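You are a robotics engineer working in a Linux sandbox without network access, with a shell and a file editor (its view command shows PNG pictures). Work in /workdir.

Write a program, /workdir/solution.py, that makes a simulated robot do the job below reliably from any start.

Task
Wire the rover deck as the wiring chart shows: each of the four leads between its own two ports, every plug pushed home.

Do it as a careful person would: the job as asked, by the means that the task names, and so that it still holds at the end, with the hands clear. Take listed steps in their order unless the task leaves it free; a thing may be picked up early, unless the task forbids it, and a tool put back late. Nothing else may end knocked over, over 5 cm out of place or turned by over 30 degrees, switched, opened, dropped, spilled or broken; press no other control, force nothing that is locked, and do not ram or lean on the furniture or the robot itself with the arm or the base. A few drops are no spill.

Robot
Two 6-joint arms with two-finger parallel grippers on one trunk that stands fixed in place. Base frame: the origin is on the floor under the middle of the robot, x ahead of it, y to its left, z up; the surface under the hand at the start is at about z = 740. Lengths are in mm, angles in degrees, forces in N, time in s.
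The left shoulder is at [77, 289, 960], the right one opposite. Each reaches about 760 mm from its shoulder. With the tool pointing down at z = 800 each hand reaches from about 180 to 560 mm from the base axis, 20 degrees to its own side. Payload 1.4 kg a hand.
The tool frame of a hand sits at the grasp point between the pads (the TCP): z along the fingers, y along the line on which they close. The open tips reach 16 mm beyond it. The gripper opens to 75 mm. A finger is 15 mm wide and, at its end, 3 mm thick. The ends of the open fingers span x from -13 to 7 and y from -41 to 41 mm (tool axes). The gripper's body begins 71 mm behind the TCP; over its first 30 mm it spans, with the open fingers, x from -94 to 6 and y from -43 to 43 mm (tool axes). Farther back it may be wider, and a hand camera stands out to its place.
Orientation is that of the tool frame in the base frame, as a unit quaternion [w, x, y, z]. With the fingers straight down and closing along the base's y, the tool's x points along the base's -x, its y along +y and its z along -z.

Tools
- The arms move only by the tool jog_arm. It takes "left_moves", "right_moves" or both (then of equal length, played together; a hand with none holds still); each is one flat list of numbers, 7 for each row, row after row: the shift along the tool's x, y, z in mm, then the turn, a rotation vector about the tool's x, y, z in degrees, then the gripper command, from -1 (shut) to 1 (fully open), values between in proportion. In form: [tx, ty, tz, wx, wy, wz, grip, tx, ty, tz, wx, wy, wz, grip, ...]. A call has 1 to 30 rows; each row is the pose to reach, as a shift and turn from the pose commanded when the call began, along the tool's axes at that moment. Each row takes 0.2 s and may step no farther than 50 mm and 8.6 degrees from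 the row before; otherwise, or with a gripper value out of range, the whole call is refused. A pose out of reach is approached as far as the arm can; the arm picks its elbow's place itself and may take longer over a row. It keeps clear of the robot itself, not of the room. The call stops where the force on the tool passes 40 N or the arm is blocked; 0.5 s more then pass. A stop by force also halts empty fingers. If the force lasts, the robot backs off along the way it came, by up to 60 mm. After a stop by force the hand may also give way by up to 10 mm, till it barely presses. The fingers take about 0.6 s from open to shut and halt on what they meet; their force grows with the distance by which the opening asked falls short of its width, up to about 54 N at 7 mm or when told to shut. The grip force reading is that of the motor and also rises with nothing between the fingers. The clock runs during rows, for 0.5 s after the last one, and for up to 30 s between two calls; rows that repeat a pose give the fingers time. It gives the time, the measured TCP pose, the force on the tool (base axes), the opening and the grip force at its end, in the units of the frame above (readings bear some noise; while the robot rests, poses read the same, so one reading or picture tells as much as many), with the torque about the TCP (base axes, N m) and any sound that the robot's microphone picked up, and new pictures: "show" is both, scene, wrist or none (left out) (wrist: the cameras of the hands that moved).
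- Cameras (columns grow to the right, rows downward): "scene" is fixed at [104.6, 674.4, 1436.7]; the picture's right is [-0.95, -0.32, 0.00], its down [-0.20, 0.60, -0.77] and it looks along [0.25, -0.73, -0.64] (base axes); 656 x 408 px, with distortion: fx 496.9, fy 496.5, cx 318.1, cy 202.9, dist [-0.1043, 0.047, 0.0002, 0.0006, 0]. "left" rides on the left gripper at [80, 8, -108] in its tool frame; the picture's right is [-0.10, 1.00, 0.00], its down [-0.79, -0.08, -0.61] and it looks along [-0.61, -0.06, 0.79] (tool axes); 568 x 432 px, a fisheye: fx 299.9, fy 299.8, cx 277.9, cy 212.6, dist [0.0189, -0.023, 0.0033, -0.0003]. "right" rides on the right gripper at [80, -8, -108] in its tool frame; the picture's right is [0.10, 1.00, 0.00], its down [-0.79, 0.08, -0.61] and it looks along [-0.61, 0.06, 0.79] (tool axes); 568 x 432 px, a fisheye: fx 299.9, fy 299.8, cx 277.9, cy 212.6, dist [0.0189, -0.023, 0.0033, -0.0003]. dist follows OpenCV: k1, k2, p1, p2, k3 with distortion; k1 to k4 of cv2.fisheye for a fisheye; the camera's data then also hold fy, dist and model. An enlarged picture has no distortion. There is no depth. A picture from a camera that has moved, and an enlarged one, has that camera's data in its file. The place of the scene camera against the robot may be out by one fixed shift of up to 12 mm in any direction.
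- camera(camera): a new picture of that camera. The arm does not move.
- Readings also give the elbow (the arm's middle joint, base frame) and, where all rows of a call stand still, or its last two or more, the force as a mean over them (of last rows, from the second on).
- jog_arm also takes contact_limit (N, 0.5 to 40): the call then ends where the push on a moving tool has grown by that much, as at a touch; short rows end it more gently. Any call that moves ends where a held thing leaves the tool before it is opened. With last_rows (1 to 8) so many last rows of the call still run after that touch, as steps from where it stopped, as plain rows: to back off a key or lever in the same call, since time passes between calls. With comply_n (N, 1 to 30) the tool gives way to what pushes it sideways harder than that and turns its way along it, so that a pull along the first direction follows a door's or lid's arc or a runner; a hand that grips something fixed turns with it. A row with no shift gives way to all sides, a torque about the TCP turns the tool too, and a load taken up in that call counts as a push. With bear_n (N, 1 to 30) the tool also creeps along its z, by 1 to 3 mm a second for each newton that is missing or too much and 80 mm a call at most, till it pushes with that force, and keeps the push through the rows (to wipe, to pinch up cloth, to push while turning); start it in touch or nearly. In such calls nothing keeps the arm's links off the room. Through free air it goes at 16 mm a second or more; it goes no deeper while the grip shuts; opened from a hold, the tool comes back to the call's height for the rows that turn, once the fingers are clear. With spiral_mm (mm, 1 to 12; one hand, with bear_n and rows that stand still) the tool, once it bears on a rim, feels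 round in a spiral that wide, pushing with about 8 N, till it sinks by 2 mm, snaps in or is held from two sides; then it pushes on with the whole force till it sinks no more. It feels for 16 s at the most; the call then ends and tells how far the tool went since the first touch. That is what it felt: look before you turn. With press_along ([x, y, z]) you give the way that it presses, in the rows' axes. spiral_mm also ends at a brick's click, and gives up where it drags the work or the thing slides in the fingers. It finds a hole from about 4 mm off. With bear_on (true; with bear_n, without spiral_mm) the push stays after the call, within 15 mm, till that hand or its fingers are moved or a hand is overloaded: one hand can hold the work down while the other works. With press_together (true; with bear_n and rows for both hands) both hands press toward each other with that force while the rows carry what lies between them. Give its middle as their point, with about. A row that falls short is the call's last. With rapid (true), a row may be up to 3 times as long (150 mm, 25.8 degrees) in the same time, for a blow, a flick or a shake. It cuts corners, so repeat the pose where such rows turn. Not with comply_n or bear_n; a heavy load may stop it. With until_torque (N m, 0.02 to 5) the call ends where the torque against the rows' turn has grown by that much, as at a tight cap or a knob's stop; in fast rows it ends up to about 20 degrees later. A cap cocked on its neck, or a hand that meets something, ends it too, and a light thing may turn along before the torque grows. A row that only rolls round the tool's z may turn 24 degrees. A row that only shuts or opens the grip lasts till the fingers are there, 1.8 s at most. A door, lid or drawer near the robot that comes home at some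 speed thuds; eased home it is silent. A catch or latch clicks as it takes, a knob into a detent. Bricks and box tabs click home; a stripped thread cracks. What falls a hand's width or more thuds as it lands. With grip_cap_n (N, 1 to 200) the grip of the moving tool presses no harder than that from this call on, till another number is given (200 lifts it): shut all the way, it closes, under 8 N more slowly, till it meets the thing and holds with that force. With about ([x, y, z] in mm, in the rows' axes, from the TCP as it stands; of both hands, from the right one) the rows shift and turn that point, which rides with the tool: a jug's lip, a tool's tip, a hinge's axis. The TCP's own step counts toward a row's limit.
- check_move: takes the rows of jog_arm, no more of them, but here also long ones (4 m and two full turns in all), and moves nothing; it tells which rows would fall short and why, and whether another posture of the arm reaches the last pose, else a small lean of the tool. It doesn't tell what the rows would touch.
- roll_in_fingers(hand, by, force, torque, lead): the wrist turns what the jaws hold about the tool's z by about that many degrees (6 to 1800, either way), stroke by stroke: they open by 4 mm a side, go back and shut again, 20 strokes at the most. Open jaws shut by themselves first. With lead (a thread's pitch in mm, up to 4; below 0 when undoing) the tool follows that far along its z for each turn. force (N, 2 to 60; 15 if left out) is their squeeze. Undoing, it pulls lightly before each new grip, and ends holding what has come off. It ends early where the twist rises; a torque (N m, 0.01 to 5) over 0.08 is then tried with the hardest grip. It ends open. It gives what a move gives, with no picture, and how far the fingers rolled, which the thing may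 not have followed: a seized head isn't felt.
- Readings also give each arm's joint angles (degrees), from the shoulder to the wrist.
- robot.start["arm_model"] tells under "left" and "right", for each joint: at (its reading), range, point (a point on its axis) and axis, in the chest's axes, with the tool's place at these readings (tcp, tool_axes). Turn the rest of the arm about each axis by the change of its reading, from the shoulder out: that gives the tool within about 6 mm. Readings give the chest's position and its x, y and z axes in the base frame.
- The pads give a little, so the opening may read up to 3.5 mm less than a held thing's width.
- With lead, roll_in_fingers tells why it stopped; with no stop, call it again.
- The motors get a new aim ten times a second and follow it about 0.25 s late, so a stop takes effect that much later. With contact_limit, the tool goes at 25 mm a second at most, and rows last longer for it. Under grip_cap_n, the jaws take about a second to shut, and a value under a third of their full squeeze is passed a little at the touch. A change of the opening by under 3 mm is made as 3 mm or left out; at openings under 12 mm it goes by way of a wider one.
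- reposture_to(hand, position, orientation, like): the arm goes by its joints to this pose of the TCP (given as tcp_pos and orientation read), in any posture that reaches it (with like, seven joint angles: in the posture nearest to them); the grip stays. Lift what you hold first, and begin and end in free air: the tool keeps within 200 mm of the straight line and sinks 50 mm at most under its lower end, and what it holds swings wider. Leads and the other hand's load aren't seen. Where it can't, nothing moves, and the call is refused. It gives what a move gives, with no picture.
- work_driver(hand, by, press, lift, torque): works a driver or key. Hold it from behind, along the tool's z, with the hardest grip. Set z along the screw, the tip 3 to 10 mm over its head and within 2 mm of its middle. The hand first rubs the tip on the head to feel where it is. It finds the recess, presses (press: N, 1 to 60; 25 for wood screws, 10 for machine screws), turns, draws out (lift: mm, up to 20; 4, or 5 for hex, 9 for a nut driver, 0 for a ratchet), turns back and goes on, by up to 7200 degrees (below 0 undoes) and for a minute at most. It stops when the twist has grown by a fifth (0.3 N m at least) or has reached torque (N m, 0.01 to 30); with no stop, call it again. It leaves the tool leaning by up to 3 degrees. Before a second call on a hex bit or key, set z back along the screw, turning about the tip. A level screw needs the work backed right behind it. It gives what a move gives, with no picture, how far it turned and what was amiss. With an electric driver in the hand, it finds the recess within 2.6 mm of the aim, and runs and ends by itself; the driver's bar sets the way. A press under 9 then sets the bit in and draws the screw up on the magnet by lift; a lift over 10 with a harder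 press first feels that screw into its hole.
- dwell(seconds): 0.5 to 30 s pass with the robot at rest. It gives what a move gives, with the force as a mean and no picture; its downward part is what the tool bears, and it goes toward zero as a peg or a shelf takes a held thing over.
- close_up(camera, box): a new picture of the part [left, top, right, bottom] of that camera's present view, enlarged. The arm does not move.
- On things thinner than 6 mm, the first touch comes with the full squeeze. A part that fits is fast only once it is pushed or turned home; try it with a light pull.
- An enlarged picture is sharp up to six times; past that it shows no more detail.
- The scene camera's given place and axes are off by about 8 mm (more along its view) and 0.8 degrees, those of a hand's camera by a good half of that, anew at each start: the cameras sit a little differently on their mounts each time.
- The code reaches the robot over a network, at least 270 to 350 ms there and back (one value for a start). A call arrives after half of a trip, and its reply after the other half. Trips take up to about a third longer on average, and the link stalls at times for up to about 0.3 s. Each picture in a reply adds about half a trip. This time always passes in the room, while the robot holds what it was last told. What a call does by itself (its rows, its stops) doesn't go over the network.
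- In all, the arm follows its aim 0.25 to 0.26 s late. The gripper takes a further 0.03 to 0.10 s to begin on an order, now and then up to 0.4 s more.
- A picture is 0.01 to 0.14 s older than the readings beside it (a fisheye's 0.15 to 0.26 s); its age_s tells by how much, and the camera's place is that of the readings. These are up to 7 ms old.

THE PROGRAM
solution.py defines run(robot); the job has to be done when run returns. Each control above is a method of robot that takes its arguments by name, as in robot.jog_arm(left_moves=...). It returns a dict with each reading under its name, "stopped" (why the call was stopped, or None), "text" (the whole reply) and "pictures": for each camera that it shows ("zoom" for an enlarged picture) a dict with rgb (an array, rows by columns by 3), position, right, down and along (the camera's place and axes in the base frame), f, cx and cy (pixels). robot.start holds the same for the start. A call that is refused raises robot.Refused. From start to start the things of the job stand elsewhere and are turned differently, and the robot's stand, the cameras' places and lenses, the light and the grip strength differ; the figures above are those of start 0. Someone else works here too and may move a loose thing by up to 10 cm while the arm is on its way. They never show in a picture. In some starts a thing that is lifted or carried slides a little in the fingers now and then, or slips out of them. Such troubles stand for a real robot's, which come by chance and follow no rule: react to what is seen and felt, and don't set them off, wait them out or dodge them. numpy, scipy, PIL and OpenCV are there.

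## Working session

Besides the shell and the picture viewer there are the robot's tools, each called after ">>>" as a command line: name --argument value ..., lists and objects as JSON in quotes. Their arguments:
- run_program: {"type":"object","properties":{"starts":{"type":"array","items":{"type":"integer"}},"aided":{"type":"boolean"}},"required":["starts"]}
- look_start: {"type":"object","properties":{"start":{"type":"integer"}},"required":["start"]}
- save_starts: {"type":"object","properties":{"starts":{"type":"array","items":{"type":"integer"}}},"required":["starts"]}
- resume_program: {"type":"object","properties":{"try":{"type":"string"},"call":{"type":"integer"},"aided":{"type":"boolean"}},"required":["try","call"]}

Start 0 reads:
time: 0.0
left_tcp_pos: [318.6, 98.7, 976.3]
left_orientation: [0.002, 0.003, 1.0, -0.008]
left_contact_force: [-0.5, 0.3, 0.1]
left_moment: [0.01, 0.0, 0.0]
left_grip_width: 75.0
left_grasp_force: 0.1
left_joint angles: [33.4, 19.6, 0.0, 82.3, 77.3, 89.4, 33.1]
left_elbow: [150.0, 240.0, 1208.9]
right_tcp_pos: [294.4, -156.2, 975.0]
right_orientation: [-0.001, -0.001, 1.0, 0.006]
right_contact_force: [0.1, 1.3, 0.2]
right_moment: [-0.03, -0.03, 0.0]
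right_grip_width: 75.0
right_grasp_force: 0.0
right_joint angles: [26.9, 8.7, 0.0, 96.3, 74.7, 89.3, 26.9]
right_elbow: [114.0, -272.8, 1221.2]
chest position: [-0.0, 0.2, 960.1]
chest axes: [[1.0, 0.0004, 0.0], [-0.0004, 1.0, 0.0], [0.0, 0.0, 1.0]]
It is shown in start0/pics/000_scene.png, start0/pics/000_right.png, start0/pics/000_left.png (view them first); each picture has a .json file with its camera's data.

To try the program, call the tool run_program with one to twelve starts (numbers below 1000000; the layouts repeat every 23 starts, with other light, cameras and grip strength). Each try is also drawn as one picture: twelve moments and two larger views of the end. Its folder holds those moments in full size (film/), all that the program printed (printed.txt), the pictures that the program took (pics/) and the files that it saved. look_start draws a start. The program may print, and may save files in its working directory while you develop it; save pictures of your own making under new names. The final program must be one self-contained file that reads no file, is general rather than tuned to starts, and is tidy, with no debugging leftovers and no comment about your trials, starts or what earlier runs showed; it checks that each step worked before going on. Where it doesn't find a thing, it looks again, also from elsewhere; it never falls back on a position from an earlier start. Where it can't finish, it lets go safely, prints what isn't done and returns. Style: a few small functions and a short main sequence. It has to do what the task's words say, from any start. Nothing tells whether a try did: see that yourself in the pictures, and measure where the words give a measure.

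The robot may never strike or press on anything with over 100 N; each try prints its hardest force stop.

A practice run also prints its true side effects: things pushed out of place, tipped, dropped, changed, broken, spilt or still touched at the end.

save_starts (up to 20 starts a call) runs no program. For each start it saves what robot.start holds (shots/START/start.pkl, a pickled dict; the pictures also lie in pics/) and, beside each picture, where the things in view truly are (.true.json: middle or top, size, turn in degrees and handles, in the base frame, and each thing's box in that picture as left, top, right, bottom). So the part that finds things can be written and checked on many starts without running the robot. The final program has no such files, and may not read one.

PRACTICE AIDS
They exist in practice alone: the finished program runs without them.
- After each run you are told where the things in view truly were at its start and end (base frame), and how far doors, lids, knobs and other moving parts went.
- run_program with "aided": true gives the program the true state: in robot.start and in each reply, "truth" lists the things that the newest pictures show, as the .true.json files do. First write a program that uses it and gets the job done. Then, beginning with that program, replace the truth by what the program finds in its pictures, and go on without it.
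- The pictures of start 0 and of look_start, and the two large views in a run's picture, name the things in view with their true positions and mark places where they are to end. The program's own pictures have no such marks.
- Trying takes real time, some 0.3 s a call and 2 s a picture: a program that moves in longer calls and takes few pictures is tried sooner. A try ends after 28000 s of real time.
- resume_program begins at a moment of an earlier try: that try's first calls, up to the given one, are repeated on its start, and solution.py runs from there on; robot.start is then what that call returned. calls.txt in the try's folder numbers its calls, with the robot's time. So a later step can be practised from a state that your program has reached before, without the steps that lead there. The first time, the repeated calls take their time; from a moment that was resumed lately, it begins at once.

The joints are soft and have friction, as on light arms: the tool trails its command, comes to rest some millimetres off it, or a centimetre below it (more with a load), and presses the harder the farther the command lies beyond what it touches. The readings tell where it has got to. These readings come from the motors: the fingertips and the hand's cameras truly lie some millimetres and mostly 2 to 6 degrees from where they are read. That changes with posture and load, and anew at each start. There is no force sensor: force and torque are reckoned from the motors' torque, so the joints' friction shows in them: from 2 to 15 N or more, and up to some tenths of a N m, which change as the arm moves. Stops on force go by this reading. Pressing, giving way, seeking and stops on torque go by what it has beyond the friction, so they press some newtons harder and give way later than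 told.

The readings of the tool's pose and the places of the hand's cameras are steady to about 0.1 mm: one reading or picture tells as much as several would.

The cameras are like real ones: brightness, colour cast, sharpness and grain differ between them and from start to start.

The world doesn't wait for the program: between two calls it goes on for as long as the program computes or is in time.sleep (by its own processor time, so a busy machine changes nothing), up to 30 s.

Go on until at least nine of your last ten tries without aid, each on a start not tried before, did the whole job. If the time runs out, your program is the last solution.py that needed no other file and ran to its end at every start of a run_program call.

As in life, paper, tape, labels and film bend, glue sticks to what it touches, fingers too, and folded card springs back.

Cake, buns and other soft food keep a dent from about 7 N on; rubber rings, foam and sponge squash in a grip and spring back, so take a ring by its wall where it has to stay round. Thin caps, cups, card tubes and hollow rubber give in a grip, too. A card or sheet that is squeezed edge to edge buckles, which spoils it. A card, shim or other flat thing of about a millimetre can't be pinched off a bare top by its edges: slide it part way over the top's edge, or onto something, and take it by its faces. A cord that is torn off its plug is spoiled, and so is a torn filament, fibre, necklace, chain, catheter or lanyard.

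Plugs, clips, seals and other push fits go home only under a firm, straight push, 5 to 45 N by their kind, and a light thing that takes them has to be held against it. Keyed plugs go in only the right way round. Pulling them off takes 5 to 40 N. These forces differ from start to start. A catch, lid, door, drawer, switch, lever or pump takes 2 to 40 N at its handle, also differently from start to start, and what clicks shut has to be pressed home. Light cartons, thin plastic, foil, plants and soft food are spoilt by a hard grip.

```bash
cd /workdir; ls -laR . | head -50; cat start0/pics/*.json; nproc; free -g; python3 -c "import cv2, scipy, numpy; print(cv2.__version__, scipy.__version__, numpy.__version__)"; pip list 2>/dev/null
```

```text
.:
total 16
drwxr-xr-x  4 agent agent 4096 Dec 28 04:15 .
drwxr-xr-x 22 root  root  4096 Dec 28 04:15 ..
drwxr-xr-x  2 agent agent 4096 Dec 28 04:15 pics
drwxr-xr-x  3 agent agent 4096 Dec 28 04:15 start0

./pics:
total 8
drwxr-xr-x 2 agent agent 4096 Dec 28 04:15 .
drwxr-xr-x 4 agent agent 4096 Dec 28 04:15 ..

./start0:
total 12
drwxr-xr-x 3 agent agent 4096 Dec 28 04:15 .
drwxr-xr-x 4 agent agent 4096 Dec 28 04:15 ..
drwxr-xr-x 2 agent agent 4096 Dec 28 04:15 pics

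./start0/pics:
total 1184
drwxr-xr-x 2 agent agent   4096 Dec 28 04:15 .
drwxr-xr-x 3 agent agent   4096 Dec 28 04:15 ..
-rw-r--r-- 1 agent agent    274 Jan  1  1970 000_left.json
-rw-r--r-- 1 agent agent 383067 Jan  1  1970 000_left.png
-rw-r--r-- 1 agent agent    273 Jan  1  1970 000_right.json
-rw-r--r-- 1 agent agent 395294 Jan  1  1970 000_right.png
-rw-r--r-- 1 agent agent    273 Jan  1  1970 000_scene.json
-rw-r--r-- 1 agent agent 406543 Jan  1  1970 000_scene.png
{"position": [238.2, 108.7, 1083.2], "right": [0.1038, 0.9945, -0.0168], "down": [0.7837, -0.0714, 0.6171], "along": [0.6125, -0.0771, -0.7867], "f": 299.9, "cx": 277.9, "cy": 212.6, "fy": 299.8, "dist": [0.0189, -0.023, 0.0033, -0.0003], "model": "fisheye", "age_s": 0.221}{"position": [214.9, -165.0, 1083.2], "right": [-0.0981, 0.9951, 0.0121], "down": [0.7883, 0.0703, 0.6113], "along": [0.6074, 0.0695, -0.7913], "f": 299.9, "cx": 277.9, "cy": 212.6, "fy": 299.8, "dist": [0.0189, -0.023, 0.0033, -0.0003], "model": "fisheye", "age_s": 0.183}{"position": [104.6, 674.4, 1436.7], "right": [-0.9468, -0.3219, 0.0], "down": [-0.2044, 0.6012, -0.7725], "along": [0.2487, -0.7314, -0.635], "f": 496.9, "cx": 318.1, "cy": 202.9, "fy": 496.5, "dist": [-0.1043, 0.047, 0.0002, 0.0006, 0], "model": "radial", "age_s": 0.029}2
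               total        used        free      shared  buff/cache   available
Mem:               3           0           3           0           0           3
Swap:              0           0           0
4.12.0 1.16.1 2.3.5
```

View /workdir/start0/pics/000_scene.png

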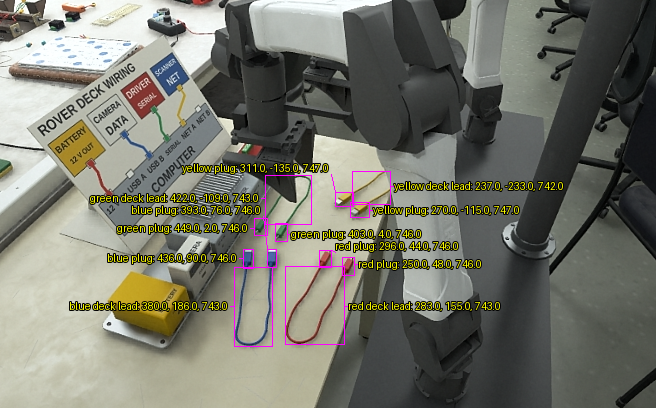

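View /workdir/start0/pics/000_right.png

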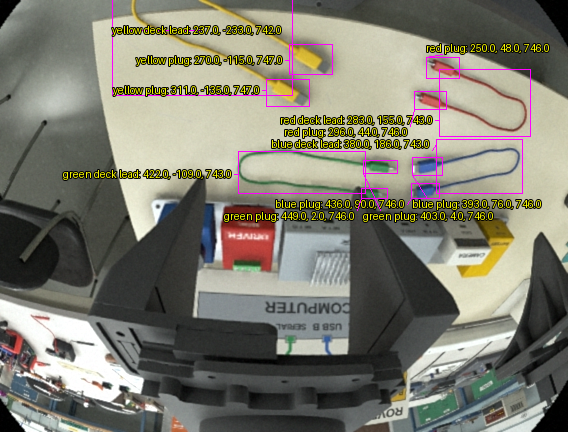

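View /workdir/start0/pics/000_left.png

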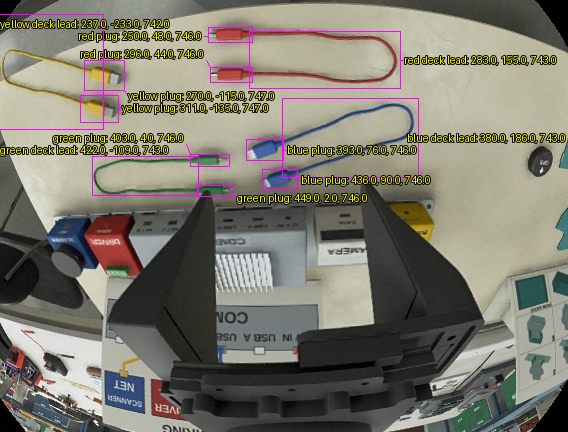

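>>> save_starts --starts '[0,1,2,3,4,5,6,7,8,9,10,11]'

```text
shots/0: start.pkl, pics/000_scene.true.json, pics/000_right.true.json, pics/000_left.true.json
shots/1: start.pkl, pics/000_scene.true.json, pics/000_right.true.json, pics/000_left.true.json
shots/2: start.pkl, pics/000_scene.true.json, pics/000_right.true.json, pics/000_left.true.json
shots/3: start.pkl, pics/000_scene.true.json, pics/000_right.true.json, pics/000_left.true.json
shots/4: start.pkl, pics/000_scene.true.json, pics/000_right.true.json, pics/000_left.true.json
shots/5: start.pkl, pics/000_scene.true.json, pics/000_right.true.json, pics/000_left.true.json
shots/6: start.pkl, pics/000_scene.true.json, pics/000_right.true.json, pics/000_left.true.json
shots/7: start.pkl, pics/000_scene.true.json, pics/000_right.true.json, pics/000_left.true.json
shots/8: start.pkl, pics/000_scene.true.json, pics/000_right.true.json, pics/000_left.true.json
shots/9: start.pkl, pics/000_scene.true.json, pics/000_right.true.json, pics/000_left.true.json
shots/10: start.pkl, pics/000_scene.true.json, pics/000_right.true.json, pics/000_left.true.json
shots/11: start.pkl, pics/000_scene.true.json, pics/000_right.true.json, pics/000_left.true.json
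```

```bash
cd /workdir; ls -R shots/0; cat shots/0/pics/000_scene.true.json; echo; cat shots/0/pics/000_left.true.json; echo; python3 -c "
import pickle,pprint
d=pickle.load(open('shots/0/start.pkl','rb'))
for k,v in d.items():
    if k=='pictures':
        for c,p in v.items(): print(c,{a:(b.shape if hasattr(b,'shape') else b) for a,b in p.items()})
    else: print(k, repr(v))
"
```

```text
shots/0:
pics
start.pkl

shots/0/pics:
000_left.json
000_left.png
000_left.true.json
000_right.json
000_right.png
000_right.true.json
000_scene.json
000_scene.png
000_scene.true.json
{"time_s": 0.0, "things": [{"name": "red deck lead", "centre": [283.0, 155.0, 743.0], "corners": [[252.0, 69.0, 746.0], [298.0, 65.0, 746.0], [304.0, 225.0, 742.0], [270.0, 226.0, 742.0]], "top_z": 746.0, "box": [285, 266, 344, 344]}, {"name": "red plug", "centre": [250.0, 48.0, 746.0], "size": [13.0, 13.0, 46.0], "yaw": 175.0, "tilt": 90, "foot_top_z": [740.0, 753.0], "box": [342, 257, 354, 275]}, {"name": "red plug", "centre": [296.0, 44.0, 746.0], "size": [13.0, 13.0, 46.0], "yaw": 175.0, "tilt": 90, "foot_top_z": [740.0, 753.0], "box": [319, 250, 331, 267]}, {"name": "blue deck lead", "centre": [380.0, 186.0, 743.0], "corners": [[343.0, 250.0, 742.0], [386.0, 96.0, 746.0], [430.0, 110.0, 746.0], [377.0, 260.0, 742.0]], "top_z": 746.0, "box": [234, 267, 272, 346]}, {"name": "blue plug", "centre": [393.0, 76.0, 746.0], "size": [17.0, 12.0, 46.0], "yaw": -161.0, "tilt": 90, "foot_top_z": [740.0, 752.0], "box": [267, 249, 276, 267]}, {"name": "blue plug", "centre": [436.0, 90.0, 746.0], "size": [17.0, 12.0, 46.0], "yaw": -161.0, "tilt": 90, "foot_top_z": [740.0, 752.0], "box": [243, 249, 253, 268]}, {"name": "green deck lead", "centre": [422.0, -109.0, 743.0], "corners": [[404.0, -179.0, 742.0], [436.0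, -185.0, 742.0], [448.0, -21.0, 746.0], [402.0, -20.0, 746.0]], "top_z": 746.0, "box": [265, 175, 311, 224]}, {"name": "green plug", "centre": [403.0, 4.0, 746.0], "size": [12.0, 12.0, 51.0], "yaw": -2.0, "tilt": 90, "foot_top_z": [740.0, 752.0], "box": [275, 223, 287, 241]}, {"name": "green plug", "centre": [449.0, 2.0, 746.0], "size": [12.0, 12.0, 51.0], "yaw": -2.0, "tilt": 90, "foot_top_z": [740.0, 752.0], "box": [254, 218, 267, 235]}, {"name": "yellow deck lead", "centre": [237.0, -233.0, 742.0], "corners": [[185.0, -296.0, 740.0], [218.0, -311.0, 742.0], [301.0, -156.0, 747.0], [259.0, -135.0, 747.0]], "top_z": 747.0, "box": [352, 171, 390, 204]}, {"name": "yellow plug", "centre": [270.0, -115.0, 747.0], "size": [16.0, 14.0, 50.0], "yaw": -26.0, "tilt": 90, "foot_top_z": [740.0, 754.0], "box": [350, 202, 369, 217]}, {"name": "yellow plug", "centre": [311.0, -135.0, 747.0], "size": [16.0, 14.0, 50.0], "yaw": -26.0, "tilt": 90, "foot_top_z": [740.0, 754.0], "box": [335, 192, 353, 206]}]}
{"time_s": 0.0, "things": [{"name": "red deck lead", "centre": [283.0, 155.0, 743.0], "corners": [[252.0, 69.0, 746.0], [298.0, 65.0, 746.0], [304.0, 225.0, 742.0], [270.0, 226.0, 742.0]], "top_z": 746.0, "box": [249, 31, 400, 88]}, {"name": "red plug", "centre": [250.0, 48.0, 746.0], "size": [13.0, 13.0, 46.0], "yaw": 175.0, "tilt": 90, "foot_top_z": [740.0, 753.0], "box": [208, 27, 252, 42]}, {"name": "red plug", "centre": [296.0, 44.0, 746.0], "size": [13.0, 13.0, 46.0], "yaw": 175.0, "tilt": 90, "foot_top_z": [740.0, 753.0], "box": [210, 67, 252, 82]}, {"name": "blue deck lead", "centre": [380.0, 186.0, 743.0], "corners": [[343.0, 250.0, 742.0], [386.0, 96.0, 746.0], [430.0, 110.0, 746.0], [377.0, 260.0, 742.0]], "top_z": 746.0, "box": [282, 98, 418, 177]}, {"name": "blue plug",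 "centre": [393.0, 76.0, 746.0], "size": [17.0, 12.0, 46.0], "yaw": -161.0, "tilt": 90, "foot_top_z": [740.0, 752.0], "box": [246, 139, 283, 160]}, {"name": "blue plug", "centre": [436.0, 90.0, 746.0], "size": [17.0, 12.0, 46.0], "yaw": -161.0, "tilt": 90, "foot_top_z": [740.0, 752.0], "box": [262, 169, 297, 189]}, {"name": "green deck lead", "centre": [422.0, -109.0, 743.0], "corners": [[404.0, -179.0, 742.0], [436.0, -185.0, 742.0], [448.0, -21.0, 746.0], [402.0, -20.0, 746.0]], "top_z": 746.0, "box": [92, 156, 198, 195]}, {"name": "green plug", "centre": [403.0, 4.0, 746.0], "size": [12.0, 12.0, 51.0], "yaw": -2.0, "tilt": 90, "foot_top_z": [740.0, 752.0], "box": [190, 154, 229, 166]}, {"name": "green plug", "centre": [449.0, 2.0, 746.0], "size": [12.0, 12.0, 51.0], "yaw": -2.0, "tilt": 90, "foot_top_z": [740.0, 752.0], "box": [197, 185, 233, 196]}, {"name": "yellow deck lead", "centre": [237.0, -233.0, 742.0], "corners": [[185.0, -296.0, 740.0], [218.0, -311.0, 742.0], [301.0, -156.0, 747.0], [259.0, -135.0, 747.0]], "top_z": 747.0, "box": [-14, 14, 103, 129]}, {"name": "yellow plug", "centre": [270.0, -115.0, 747.0], "size": [16.0, 14.0, 50.0], "yaw": -26.0, "tilt": 90, "foot_top_z": [740.0, 754.0], "box": [84, 60, 124, 90]}, {"name": "yellow plug", "centre": [311.0, -135.0, 747.0], "size": [16.0, 14.0, 50.0], "yaw": -26.0, "tilt": 90, "foot_top_z": [740.0, 754.0], "box": [80, 95, 118, 122]}]}
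stopped None
text 'time: 0.0\nleft_tcp_pos: [318.6, 98.7, 976.3]\nleft_orientation: [0.002, 0.003, 1.0, -0.008]\nleft_contact_force: [-0.5, 0.3, 0.1]\nleft_moment: [0.01, 0.0, 0.0]\nleft_grip_width: 75.0\nleft_grasp_force: 0.1\nleft_joint angles: [33.4, 19.6, 0.0, 82.3, 77.3, 89.4, 33.1]\nleft_elbow: [150.0, 240.0, 1208.9]\nright_tcp_pos: [294.4, -156.2, 975.0]\nright_orientation: [-0.001, -0.001, 1.0, 0.006]\nright_contact_force: [0.1, 1.3, 0.2]\nright_moment: [-0.03, -0.03, 0.0]\nright_grip_width: 75.0\nright_grasp_force: 0.0\nright_joint angles: [26.9, 8.7, 0.0, 96.3, 74.7, 89.3, 26.9]\nright_elbow: [114.0, -272.8, 1221.2]\nchest position: [-0.0, 0.2, 960.1]\nchest axes: [[1.0, 0.0004, 0.0], [-0.0004, 1.0, 0.0], [0.0, 0.0, 1.0]]'
time 0.0
left_tcp_pos [318.6, 98.7, 976.3]
left_orientation [0.002, 0.003, 1.0, -0.008]
left_contact_force [-0.5, 0.3, 0.1]
left_moment [0.01, 0.0, 0.0]
left_grip_width 75.0
left_grasp_force 0.1
left_joint angles [33.4, 19.6, 0.0, 82.3, 77.3, 89.4, 33.1]
left_elbow [150.0, 240.0, 1208.9]
right_tcp_pos [294.4, -156.2, 975.0]
right_orientation [-0.001, -0.001, 1.0, 0.006]
right_contact_force [0.1, 1.3, 0.2]
right_moment [-0.03, -0.03, 0.0]
right_grip_width 75.0
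right_grasp_force 0.0
right_joint angles [26.9, 8.7, 0.0, 96.3, 74.7, 89.3, 26.9]
right_elbow [114.0, -272.8, 1221.2]
chest position [-0.0, 0.2, 960.1]
chest axes [[1.0, 0.0004, 0.0], [-0.0004, 1.0, 0.0], [0.0, 0.0, 1.0]]
scene {'position': (3,), 'right': (3,), 'down': (3,), 'along': (3,), 'f': 496.9, 'cx': 318.1, 'cy': 202.9, 'fy': 496.5, 'dist': (5,), 'model': 'radial', 'age_s': 0.029, 'rgb': (408, 656, 3)}
right {'position': (3,), 'right': (3,), 'down': (3,), 'along': (3,), 'f': 299.9, 'cx': 277.9, 'cy': 212.6, 'fy': 299.8, 'dist': (4,), 'model': 'fisheye', 'age_s': 0.183, 'rgb': (432, 568, 3)}
left {'position': (3,), 'right': (3,), 'down': (3,), 'along': (3,), 'f': 299.9, 'cx': 277.9, 'cy': 212.6, 'fy': 299.8, 'dist': (4,), 'model': 'fisheye', 'age_s': 0.221, 'rgb': (432, 568, 3)}
arm_model {'left': {'at': [33.41, 19.59, 0.0, 82.33, 77.31, 89.37, 33.08], 'range': [[-148.0, 173.0], [-88.0, 118.0], [0.0, 0.0], [2.0, 175.0], [-88.0, 88.0], [2.0, 178.0], [-118.0, 118.0]], 'point': [[60.0, 300.0, -40.9], [76.7, 289.0, 0.0], [76.7, 289.0, 0.0], [150.6, 240.2, 248.7], [361.0, 101.4, 256.8], [394.8, 79.2, 183.4], [362.1, 100.3, 147.6]], 'axis': [[0.0, 0.0, -1.0], [0.5506, 0.8348, 0.0], [0.0, 0.0, 0.0], [0.5506, 0.8348, 0.0], [0.5506, 0.8348, 0.0], [0.8347, -0.5505, 0.0135], [-0.0052, 0.0166, 0.9998]], 'slides': [False, False, False, False, False, False, False], 'tcp': [318.7, 98.4, 16.3], 'tool_axes': [[-1.0, 0.0057, -0.0053], [0.0058, 0.9998, -0.0166], [0.0052, -0.0166, -0.9998]]}, 'right': {'at': [26.94, 8.7, 0.0, 96.34, 74.7, 89.32, 26.9], 'range': [[-148.0, 173.0], [-88.0, 118.0], [0.0, 0.0], [2.0, 175.0], [-88.0, 88.0], [2.0, 178.0], [-118.0, 118.0]], 'point': [[60.0, -300.0, -40.9], [77.8, -290.9, 0.0], [77.8, -290.9, 0.0], [113.4, -272.8, 261.0], [338.2, -158.5, 255.3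], [373.8, -140.5, 181.5], [338.5, -158.0, 146.0]], 'axis': [[0.0, 0.0, 1.0], [-0.4531, 0.8914, 0.0], [0.0, 0.0, 0.0], [-0.4531, 0.8914, 0.0], [-0.4531, 0.8914, 0.0], [-0.8914, -0.4531, -0.0044], [-0.0014, 0.0125, -0.9999]], 'slides': [False, False, False, False, False, False, False], 'tcp': [294.3, -156.4, 15.1], 'tool_axes': [[-1.0, -0.0009, 0.0014], [-0.0009, 0.9999, 0.0125], [-0.0014, 0.0125, -0.9999]]}}
```

```bash
cd /workdir; mkdir -p v; python3 -c "
import cv2, numpy as np
for g in range(3):
    ims=[cv2.resize(cv2.imread(f'shots/{i}/pics/000_scene.png'),None,fx=1.5,fy=1.5,interpolation=cv2.INTER_CUBIC) for i in range(g*4,g*4+4)]
    cv2.imwrite(f'v/scenes{g}.png',np.vstack([np.hstack(ims[:2]),np.hstack(ims[2:])]))
"
```

```text
(no output)
```

View /workdir/v/scenes0.png

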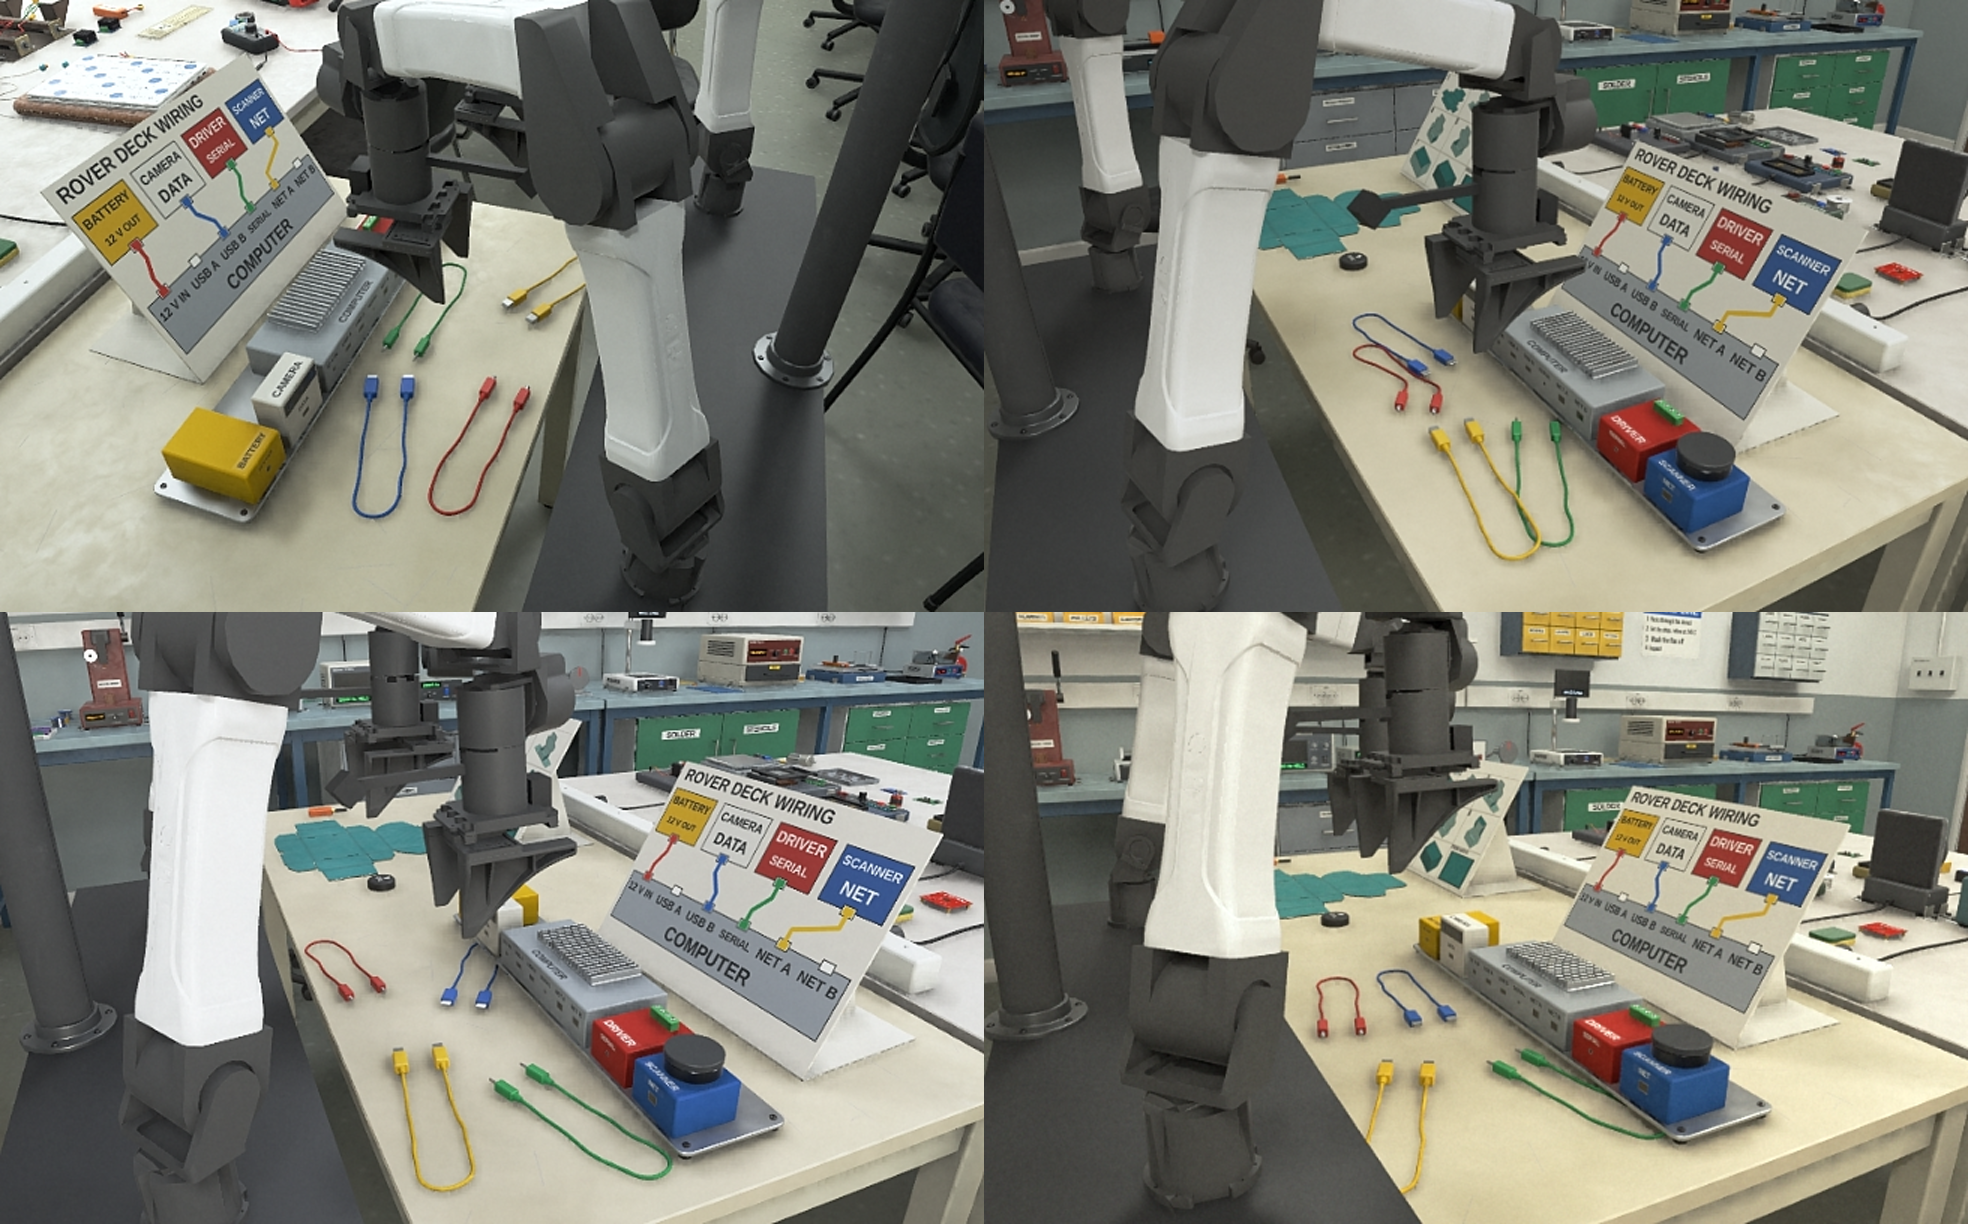

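View /workdir/v/scenes1.png

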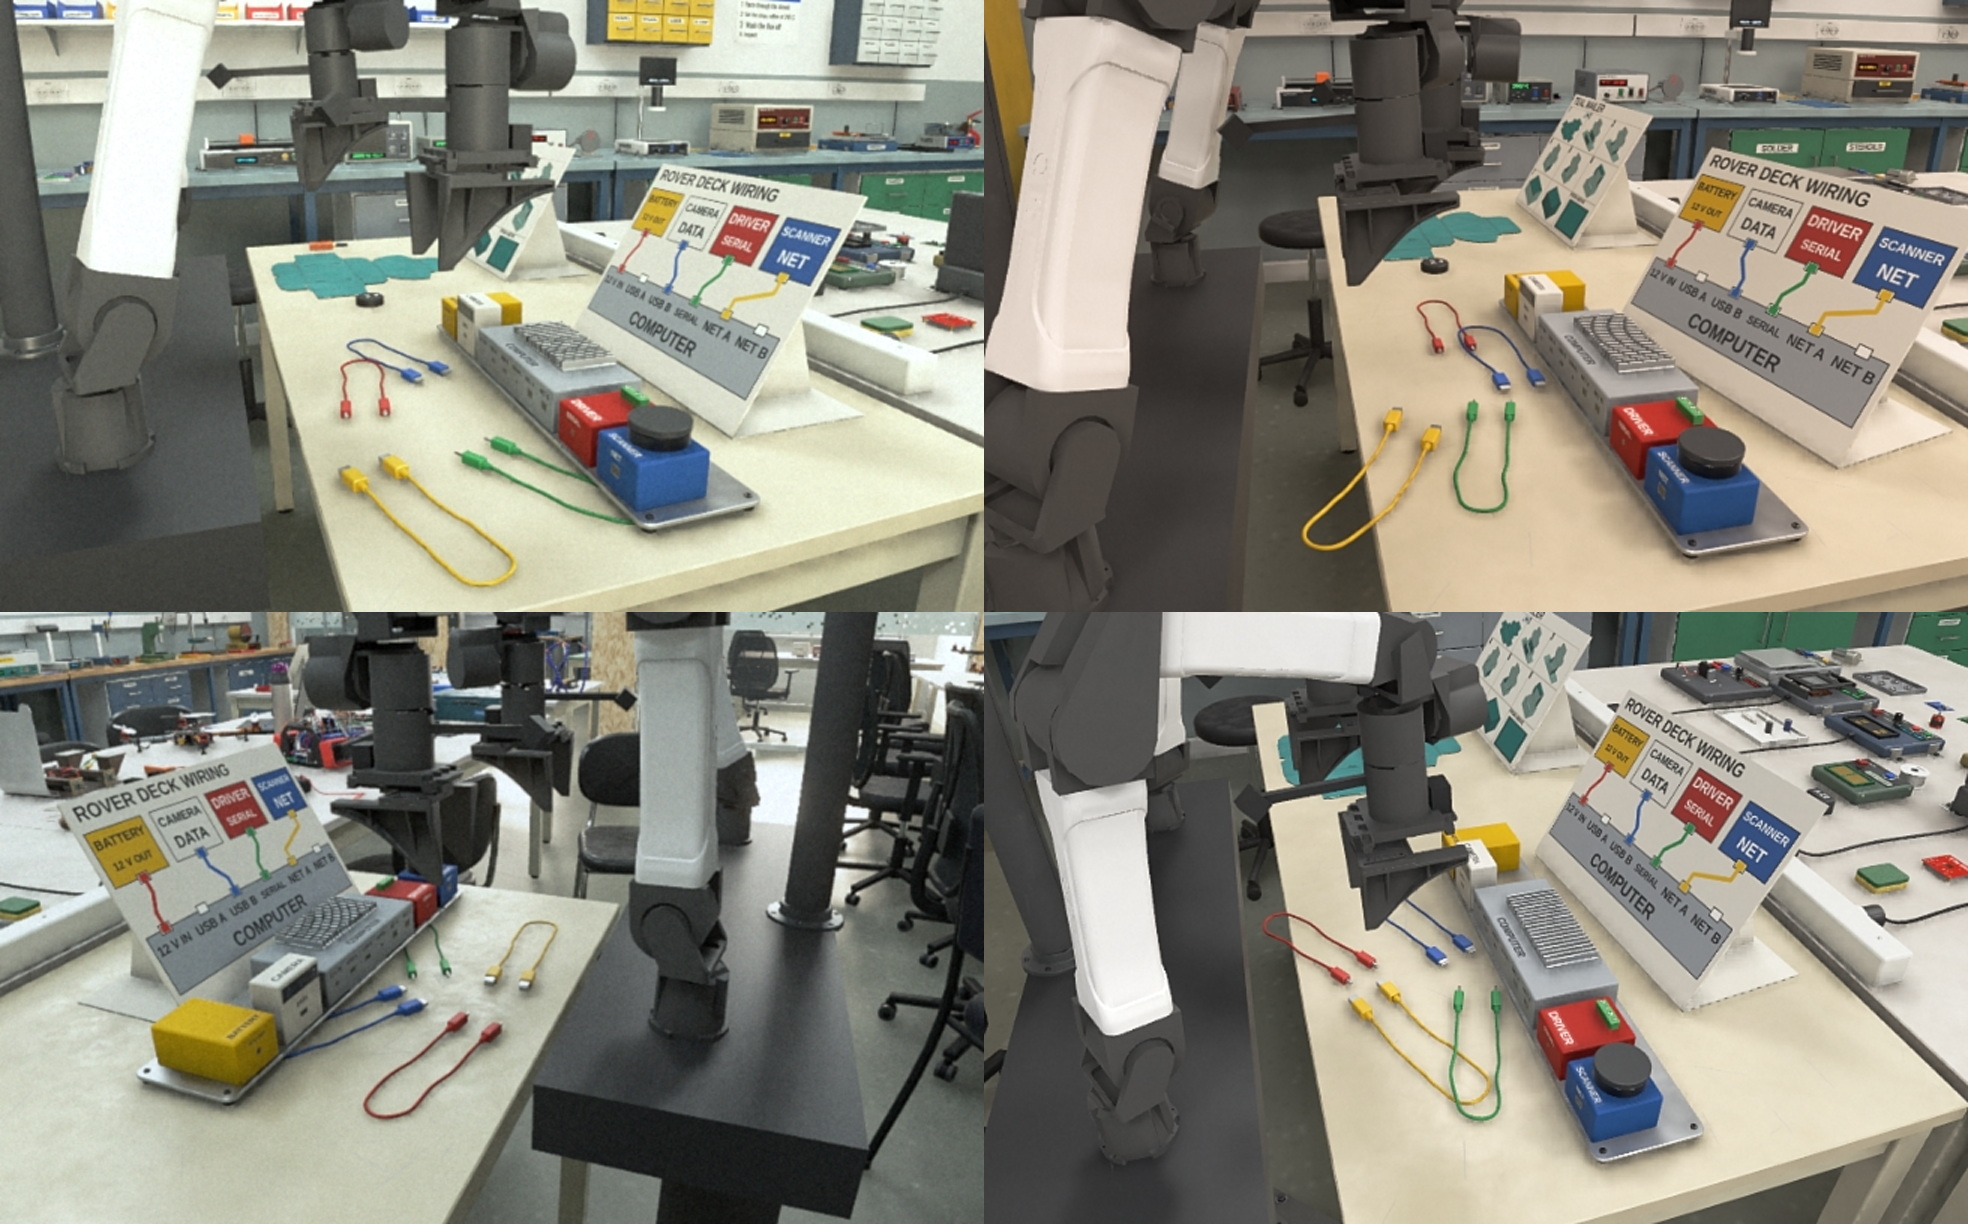

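>>> save_starts --starts '[12,13,14,15,16,17,18,19,20,21,22]'

```text
shots/12: start.pkl, pics/000_scene.true.json, pics/000_right.true.json, pics/000_left.true.json
shots/13: start.pkl, pics/000_scene.true.json, pics/000_right.true.json, pics/000_left.true.json
shots/14: start.pkl, pics/000_scene.true.json, pics/000_right.true.json, pics/000_left.true.json
shots/15: start.pkl, pics/000_scene.true.json, pics/000_right.true.json, pics/000_left.true.json
shots/16: start.pkl, pics/000_scene.true.json, pics/000_right.true.json, pics/000_left.true.json
shots/17: start.pkl, pics/000_scene.true.json, pics/000_right.true.json, pics/000_left.true.json
shots/18: start.pkl, pics/000_scene.true.json, pics/000_right.true.json, pics/000_left.true.json
shots/19: start.pkl, pics/000_scene.true.json, pics/000_right.true.json, pics/000_left.true.json
shots/20: start.pkl, pics/000_scene.true.json, pics/000_right.true.json, pics/000_left.true.json
shots/21: start.pkl, pics/000_scene.true.json, pics/000_right.true.json, pics/000_left.true.json
shots/22: start.pkl, pics/000_scene.true.json, pics/000_right.true.json, pics/000_left.true.json
```

```bash
cd /workdir; python3 -c "
import cv2, numpy as np, json, pickle
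ims=[cv2.imread(f'shots/{i}/pics/000_scene.png') for i in range(8,23)]
ims.append(ims[-1]*0)
cv2.imwrite('v/scenes2.png',np.vstack([np.hstack(ims[i*3:i*3+3]) for i in range(5)]))
for i in range(23):
    d=pickle.load(open(f'shots/{i}/start.pkl','rb'))
    th={}
    for c in ['scene','left','right']:
        for t in json.load(open(f'shots/{i}/pics/000_{c}.true.json'))['things']:
            th[(t['name'],tuple(t['centre']))]=t
    print(i,d['left_tcp_pos'],d['right_tcp_pos'],d['pictures']['scene']['position'],d['chest position'], d['pictures']['left']['f'])
    print('   ',[ (k[0].split()[0],k[1],t.get('yaw')) for k,t in sorted(th.items()) if 'lead' not in k[0]])
"
```

```text
0 [318.6, 98.7, 976.3] [294.4, -156.2, 975.0] [ 104.6  674.4 1436.7] [-0.0, 0.2, 960.1] 299.9
    [('blue', (393.0, 76.0, 746.0), -161.0), ('blue', (436.0, 90.0, 746.0), -161.0), ('green', (403.0, 4.0, 746.0), -2.0), ('green', (449.0, 2.0, 746.0), -2.0), ('red', (250.0, 48.0, 746.0), 175.0), ('red', (296.0, 44.0, 746.0), 175.0), ('yellow', (270.0, -115.0, 747.0), -26.0), ('yellow', (311.0, -135.0, 747.0), -26.0)]
1 [281.8, 437.2, 974.1] [341.8, -198.8, 975.6] [  61.1 -767.8 1310.9] [0.1, 0.1, 960.0] 299.9
    [('blue', (419.0, 81.0, 746.0), -168.0), ('blue', (463.0, 91.0, 746.0), -168.0), ('gps', (460.0, 470.0, 748.0), -90.0), ('green', (469.0, -105.0, 746.0), -29.0), ('green', (511.0, -127.0, 746.0), -27.0), ('red', (366.0, 15.0, 746.0), 146.0), ('red', (404.0, -11.0, 746.0), 146.0), ('teal', (341.0, 641.0, 741.0), None), ('teal', (424.0, 567.0, 741.0), None), ('teal', (424.0, 599.0, 741.0), None), ('yellow', (376.0, -83.0, 747.0), -4.0), ('yellow', (421.0, -86.0, 747.0), -9.0)]
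2 [294.9, 155.5, 1014.8] [310.1, -122.1, 975.1] [  92.6 -724.9 1220.9] [-0.1, 0.0, 960.0] 299.9
    [('blue', (382.0, 115.0, 746.0), 149.0), ('blue', (421.0, 91.0, 746.0), 148.0), ('green', (369.0, -101.0, 746.0), 19.0), ('green', (412.0, -86.0, 746.0), 19.0), ('red', (258.0, 177.0, 746.0), -172.0), ('red', (303.0, 184.0, 746.0), -172.0), ('yellow', (279.0, -9.0, 747.0), -10.0), ('yellow', (324.0, -17.0, 747.0), -10.0)]
3 [330.1, 216.6, 975.5] [265.7, -71.1, 1004.4] [  16.6 -716.8 1132. ] [0.0, -0.1, 960.0] 299.9
    [('blue', (367.0, 102.0, 746.0), 175.0), ('blue', (413.0, 99.0, 746.0), 175.0), ('gps', (410.0, 570.0, 748.0), -90.0), ('green', (403.0, -67.0, 746.0), 16.0), ('green', (447.0, -55.0, 746.0), 16.0), ('red', (254.0, 118.0, 746.0), 165.0), ('red', (298.0, 106.0, 746.0), 165.0), ('yellow', (282.0, -22.0, 747.0), -28.0), ('yellow', (323.0, -44.0, 747.0), -28.0)]
4 [262.9, 82.8, 1019.0] [338.9, -203.2, 975.8] [ 148.7 -873.  1106.5] [0.1, 0.2, 960.1] 299.9
    [('blue', (385.0, 69.0, 746.0), -162.0), ('blue', (428.0, 85.0, 746.0), -160.0), ('green', (382.0, -189.0, 746.0), 28.0), ('green', (423.0, -167.0, 746.0), 28.0), ('red', (282.0, -17.0, 746.0), 171.0), ('red', (327.0, -24.0, 746.0), 171.0), ('yellow', (259.0, -192.0, 747.0), 17.0), ('yellow', (303.0, -179.0, 747.0), 17.0)]
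5 [342.0, 203.6, 975.7] [270.7, -29.1, 975.9] [ 236.7 -700.9 1189.9] [0.1, -0.2, 960.0] 299.9
    [('blue', (459.0, 144.0, 746.0), -179.0), ('blue', (505.0, 145.0, 746.0), -179.0), ('green', (406.0, 78.0, 746.0), -18.0), ('green', (449.0, 69.0, 746.0), -18.0), ('red', (400.0, 268.0, 746.0), 179.0), ('red', (446.0, 267.0, 746.0), 179.0), ('yellow', (312.0, 72.0, 747.0), -21.0), ('yellow', (347.0, 24.0, 747.0), -25.0)]
6 [297.7, 261.7, 974.9] [272.8, -32.2, 976.1] [  40.6  897.3 1196.1] [0.2, -0.1, 960.1] 299.9
    [('blue', (393.0, 176.0, 746.0), 149.0), ('blue', (433.0, 152.0, 746.0), 149.0), ('gps', (410.0, 620.0, 748.0), -90.0), ('green', (395.0, 62.0, 746.0), 31.0), ('green', (434.0, 85.0, 746.0), 31.0), ('red', (281.0, 198.0, 746.0), 169.0), ('red', (326.0, 188.0, 746.0), 169.0), ('yellow', (280.0, 59.0, 747.0), 4.0), ('yellow', (326.0, 62.0, 747.0), 4.0)]
7 [265.5, 61.2, 1017.9] [294.6, -157.4, 975.4] [ 215.9 -777.4 1384.1] [0.0, 0.1, 960.0] 299.9
    [('blue', (408.0, 8.0, 746.0), -159.0), ('blue', (451.0, 25.0, 746.0), -159.0), ('green', (413.0, -85.0, 746.0), -19.0), ('green', (459.0, -99.0, 746.0), -17.0), ('red', (275.0, 2.0, 746.0), -148.0), ('red', (314.0, 26.0, 746.0), -148.0), ('yellow', (291.0, -68.0, 747.0), 20.0), ('yellow', (331.0, -47.0, 747.0), 20.0)]
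8 [261.0, 76.1, 1008.7] [299.3, -147.3, 975.3] [ 192.5 -722.1 1469.7] [-0.1, 0.0, 960.0] 299.9
    [('blue', (367.0, 40.0, 746.0), 153.0), ('blue', (408.0, 19.0, 746.0), 153.0), ('green', (391.0, -221.0, 746.0), 13.0), ('green', (436.0, -211.0, 746.0), 13.0), ('red', (278.0, 99.0, 746.0), -166.0), ('red', (322.0, 111.0, 746.0), -166.0), ('yellow', (293.0, -51.0, 747.0), 30.0), ('yellow', (333.0, -28.0, 747.0), 30.0)]
9 [320.9, 234.9, 996.7] [274.2, -26.4, 975.6] [  95.2  811.5 1381.9] [-0.1, 0.0, 960.0] 299.9
    [('blue', (401.0, 234.0, 746.0), -173.0), ('blue', (447.0, 239.0, 746.0), -173.0), ('green', (394.0, 77.0, 746.0), 34.0), ('green', (432.0, 103.0, 746.0), 34.0), ('red', (265.0, 180.0, 746.0), 160.0), ('red', (308.0, 164.0, 746.0), 160.0), ('wiring', (726.0, 168.0, 873.0), -86.0), ('yellow', (290.0, -18.0, 747.0), -28.0), ('yellow', (330.0, -40.0, 747.0), -28.0)]
10 [269.4, 54.6, 975.5] [280.7, -179.4, 1029.3] [ 151.2 -738.2 1376.6] [-0.1, -0.0, 960.0] 299.9
    [('blue', (438.0, 37.0, 746.0), -169.0), ('blue', (483.0, 46.0, 746.0), -169.0), ('green', (455.0, -174.0, 746.0), -18.0), ('green', (498.0, -192.0, 746.0), -22.0), ('red', (306.0, 97.0, 746.0), 163.0), ('red', (350.0, 84.0, 746.0), 163.0), ('yellow', (414.0, -68.0, 747.0), -15.0), ('yellow', (458.0, -81.0, 747.0), -18.0)]
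11 [313.4, 122.2, 975.1] [299.0, -149.4, 975.3] [  82.6 -721.3 1444.9] [0.1, -0.1, 960.0] 299.9
    [('blue', (407.0, 79.0, 746.0), -144.0), ('blue', (450.0, 101.0, 746.0), -147.0), ('gps', (410.0, 470.0, 748.0), -90.0), ('green', (409.0, -197.0, 746.0), 28.0), ('green', (449.0, -176.0, 746.0), 28.0), ('red', (299.0, 4.0, 746.0), 173.0), ('red', (344.0, 3.0, 746.0), 173.0), ('wiring', (714.0, -55.0, 873.0), -93.0), ('yellow', (283.0, -106.0, 747.0), -29.0), ('yellow', (324.0, -128.0, 747.0), -29.0)]
12 [269.5, 55.5, 975.7] [317.6, -226.7, 975.5] [ -65.3 -806.8 1051.9] [-0.1, -0.1, 960.0] 299.9
    [('blue', (413.0, 116.0, 746.0), -172.0), ('blue', (459.0, 123.0, 746.0), -172.0), ('green', (403.0, -184.0, 746.0), -14.0), ('green', (447.0, -194.0, 746.0), -14.0), ('red', (282.0, 79.0, 746.0), -153.0), ('red', (323.0, 99.0, 746.0), -153.0), ('wiring', (739.0, -149.0, 873.0), -84.0), ('yellow', (275.0, -119.0, 747.0), 8.0), ('yellow', (321.0, -113.0, 747.0), 8.0)]
13 [334.4, 213.8, 975.5] [317.8, -99.5, 975.7] [ 173.8 -681.  1356.4] [-0.1, -0.1, 959.8] 299.9
    [('blue', (414.0, 131.0, 746.0), -150.0), ('blue', (453.0, 154.0, 746.0), -150.0), ('gps', (410.0, 570.0, 748.0), -90.0), ('green', (417.0, -112.0, 746.0), -3.0), ('green', (463.0, -114.0, 746.0), -3.0), ('red', (286.0, 121.0, 746.0), 156.0), ('red', (329.0, 100.0, 746.0), 154.0), ('yellow', (264.0, -113.0, 747.0), 27.0), ('yellow', (305.0, -93.0, 747.0), 27.0)]
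14 [270.2, 51.2, 975.5] [298.1, -259.3, 974.9] [ 208.4  696.8 1214.9] [-0.1, 0.1, 959.8] 299.9
    [('blue', (413.0, 19.0, 746.0), -177.0), ('blue', (459.0, 22.0, 746.0), -177.0), ('green', (449.0, -162.0, 746.0), -16.0), ('green', (493.0, -175.0, 746.0), -16.0), ('red', (373.0, -80.0, 746.0), -163.0), ('red', (417.0, -66.0, 746.0), -163.0), ('yellow', (310.0, -208.0, 747.0), 1.0), ('yellow', (356.0, -206.0, 747.0), 1.0)]
15 [316.3, 115.5, 975.4] [298.0, -150.9, 975.5] [ 121.3 -809.6 1101.8] [0.1, 0.0, 960.0] 299.9
    [('blue', (458.0, 97.0, 746.0), 171.0), ('blue', (503.0, 90.0, 746.0), 171.0), ('green', (421.0, -105.0, 746.0), 19.0), ('green', (465.0, -90.0, 746.0), 19.0), ('red', (414.0, 14.0, 746.0), 154.0), ('red', (456.0, -6.0, 746.0), 154.0), ('yellow', (315.0, -64.0, 747.0), 18.0), ('yellow', (359.0, -50.0, 747.0), 18.0)]
16 [316.3, 112.2, 975.9] [295.8, -155.0, 975.7] [  44.3  770.  1139.9] [-0.1, 0.1, 960.0] 299.9
    [('blue', (382.0, 142.0, 746.0), -156.0), ('blue', (424.0, 161.0, 746.0), -156.0), ('green', (398.0, -13.0, 746.0), 17.0), ('green', (442.0, 1.0, 746.0), 17.0), ('red', (244.0, 47.0, 746.0), 177.0), ('red', (290.0, 45.0, 746.0), 177.0), ('yellow', (266.0, -79.0, 747.0), -5.0), ('yellow', (312.0, -82.0, 747.0), -5.0)]
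17 [317.7, 101.2, 976.5] [307.9, -128.6, 975.3] [ 251.9  825.9 1145.5] [0.2, -0.1, 960.1] 299.9
    [('blue', (435.0, 110.0, 746.0), 160.0), ('blue', (478.0, 95.0, 746.0), 160.0), ('green', (443.0, 15.0, 746.0), -13.0), ('green', (488.0, 4.0, 746.0), -13.0), ('red', (341.0, 181.0, 746.0), -147.0), ('red', (379.0, 206.0, 746.0), -147.0), ('yellow', (316.0, -128.0, 747.0), -15.0), ('yellow', (360.0, -140.0, 747.0), -15.0)]
18 [303.1, 143.9, 975.1] [265.4, -61.1, 975.7] [ 243.9 -562.2 1520.5] [-0.2, -0.1, 960.0] 299.9
    [('blue', (417.0, 121.0, 746.0), 149.0), ('blue', (457.0, 97.0, 746.0), 149.0), ('green', (458.0, -16.0, 746.0), 28.0), ('green', (499.0, 5.0, 746.0), 28.0), ('red', (319.0, 169.0, 746.0), -165.0), ('red', (363.0, 181.0, 746.0), -165.0), ('yellow', (311.0, 1.0, 747.0), -32.0), ('yellow', (350.0, -23.0, 747.0), -32.0)]
19 [297.5, 151.5, 974.9] [257.9, -86.2, 1011.7] [ 166.  -680.3 1403.5] [0.1, -0.0, 959.9] 299.9
    [('blue', (431.0, 103.0, 746.0), 167.0), ('blue', (476.0, 93.0, 746.0), 167.0), ('green', (473.0, -43.0, 746.0), -27.0), ('green', (513.0, -63.0, 746.0), -28.0), ('red', (338.0, 174.0, 746.0), -150.0), ('red', (378.0, 197.0, 746.0), -150.0), ('yellow', (312.0, -80.0, 747.0), 24.0), ('yellow', (357.0, -71.0, 747.0), 26.0)]
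20 [270.8, 45.6, 975.3] [296.1, -262.0, 1026.1] [ -84.7 -805.1 1145.3] [0.0, 0.1, 959.9] 299.9
    [('blue', (373.0, -66.0, 746.0), -171.0), ('blue', (418.0, -59.0, 746.0), -171.0), ('green', (404.0, -182.0, 746.0), -16.0), ('green', (448.0, -194.0, 746.0), -16.0), ('red', (283.0, -83.0, 746.0), -165.0), ('red', (327.0, -71.0, 746.0), -165.0), ('yellow', (271.0, -169.0, 747.0), -20.0), ('yellow', (314.0, -184.0, 747.0), -20.0)]
21 [298.5, 148.2, 996.8] [304.1, -133.8, 975.4] [  11.   705.8 1244.6] [-0.1, -0.0, 960.0] 299.9
    [('blue', (453.0, 13.0, 746.0), 176.0), ('blue', (499.0, 10.0, 746.0), 176.0), ('green', (448.0, -134.0, 746.0), -16.0), ('green', (492.0, -146.0, 746.0), -16.0), ('red', (337.0, 64.0, 746.0), 160.0), ('red', (380.0, 48.0, 746.0), 160.0), ('yellow', (328.0, -50.0, 747.0), -12.0), ('yellow', (373.0, -59.0, 747.0), -12.0)]
22 [307.1, 132.4, 975.7] [314.6, -110.6, 976.0] [ 234.2  830.4 1102.7] [0.1, -0.0, 960.1] 299.9
    [('blue', (466.0, 174.0, 746.0), -164.0), ('blue', (510.0, 187.0, 746.0), -164.0), ('green', (427.0, -60.0, 746.0), 7.0), ('green', (472.0, -55.0, 746.0), 7.0), ('red', (366.0, 38.0, 746.0), 163.0), ('red', (410.0, 24.0, 746.0), 163.0), ('yellow', (330.0, -57.0, 747.0), -30.0), ('yellow', (369.0, -81.0, 747.0), -30.0)]
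```

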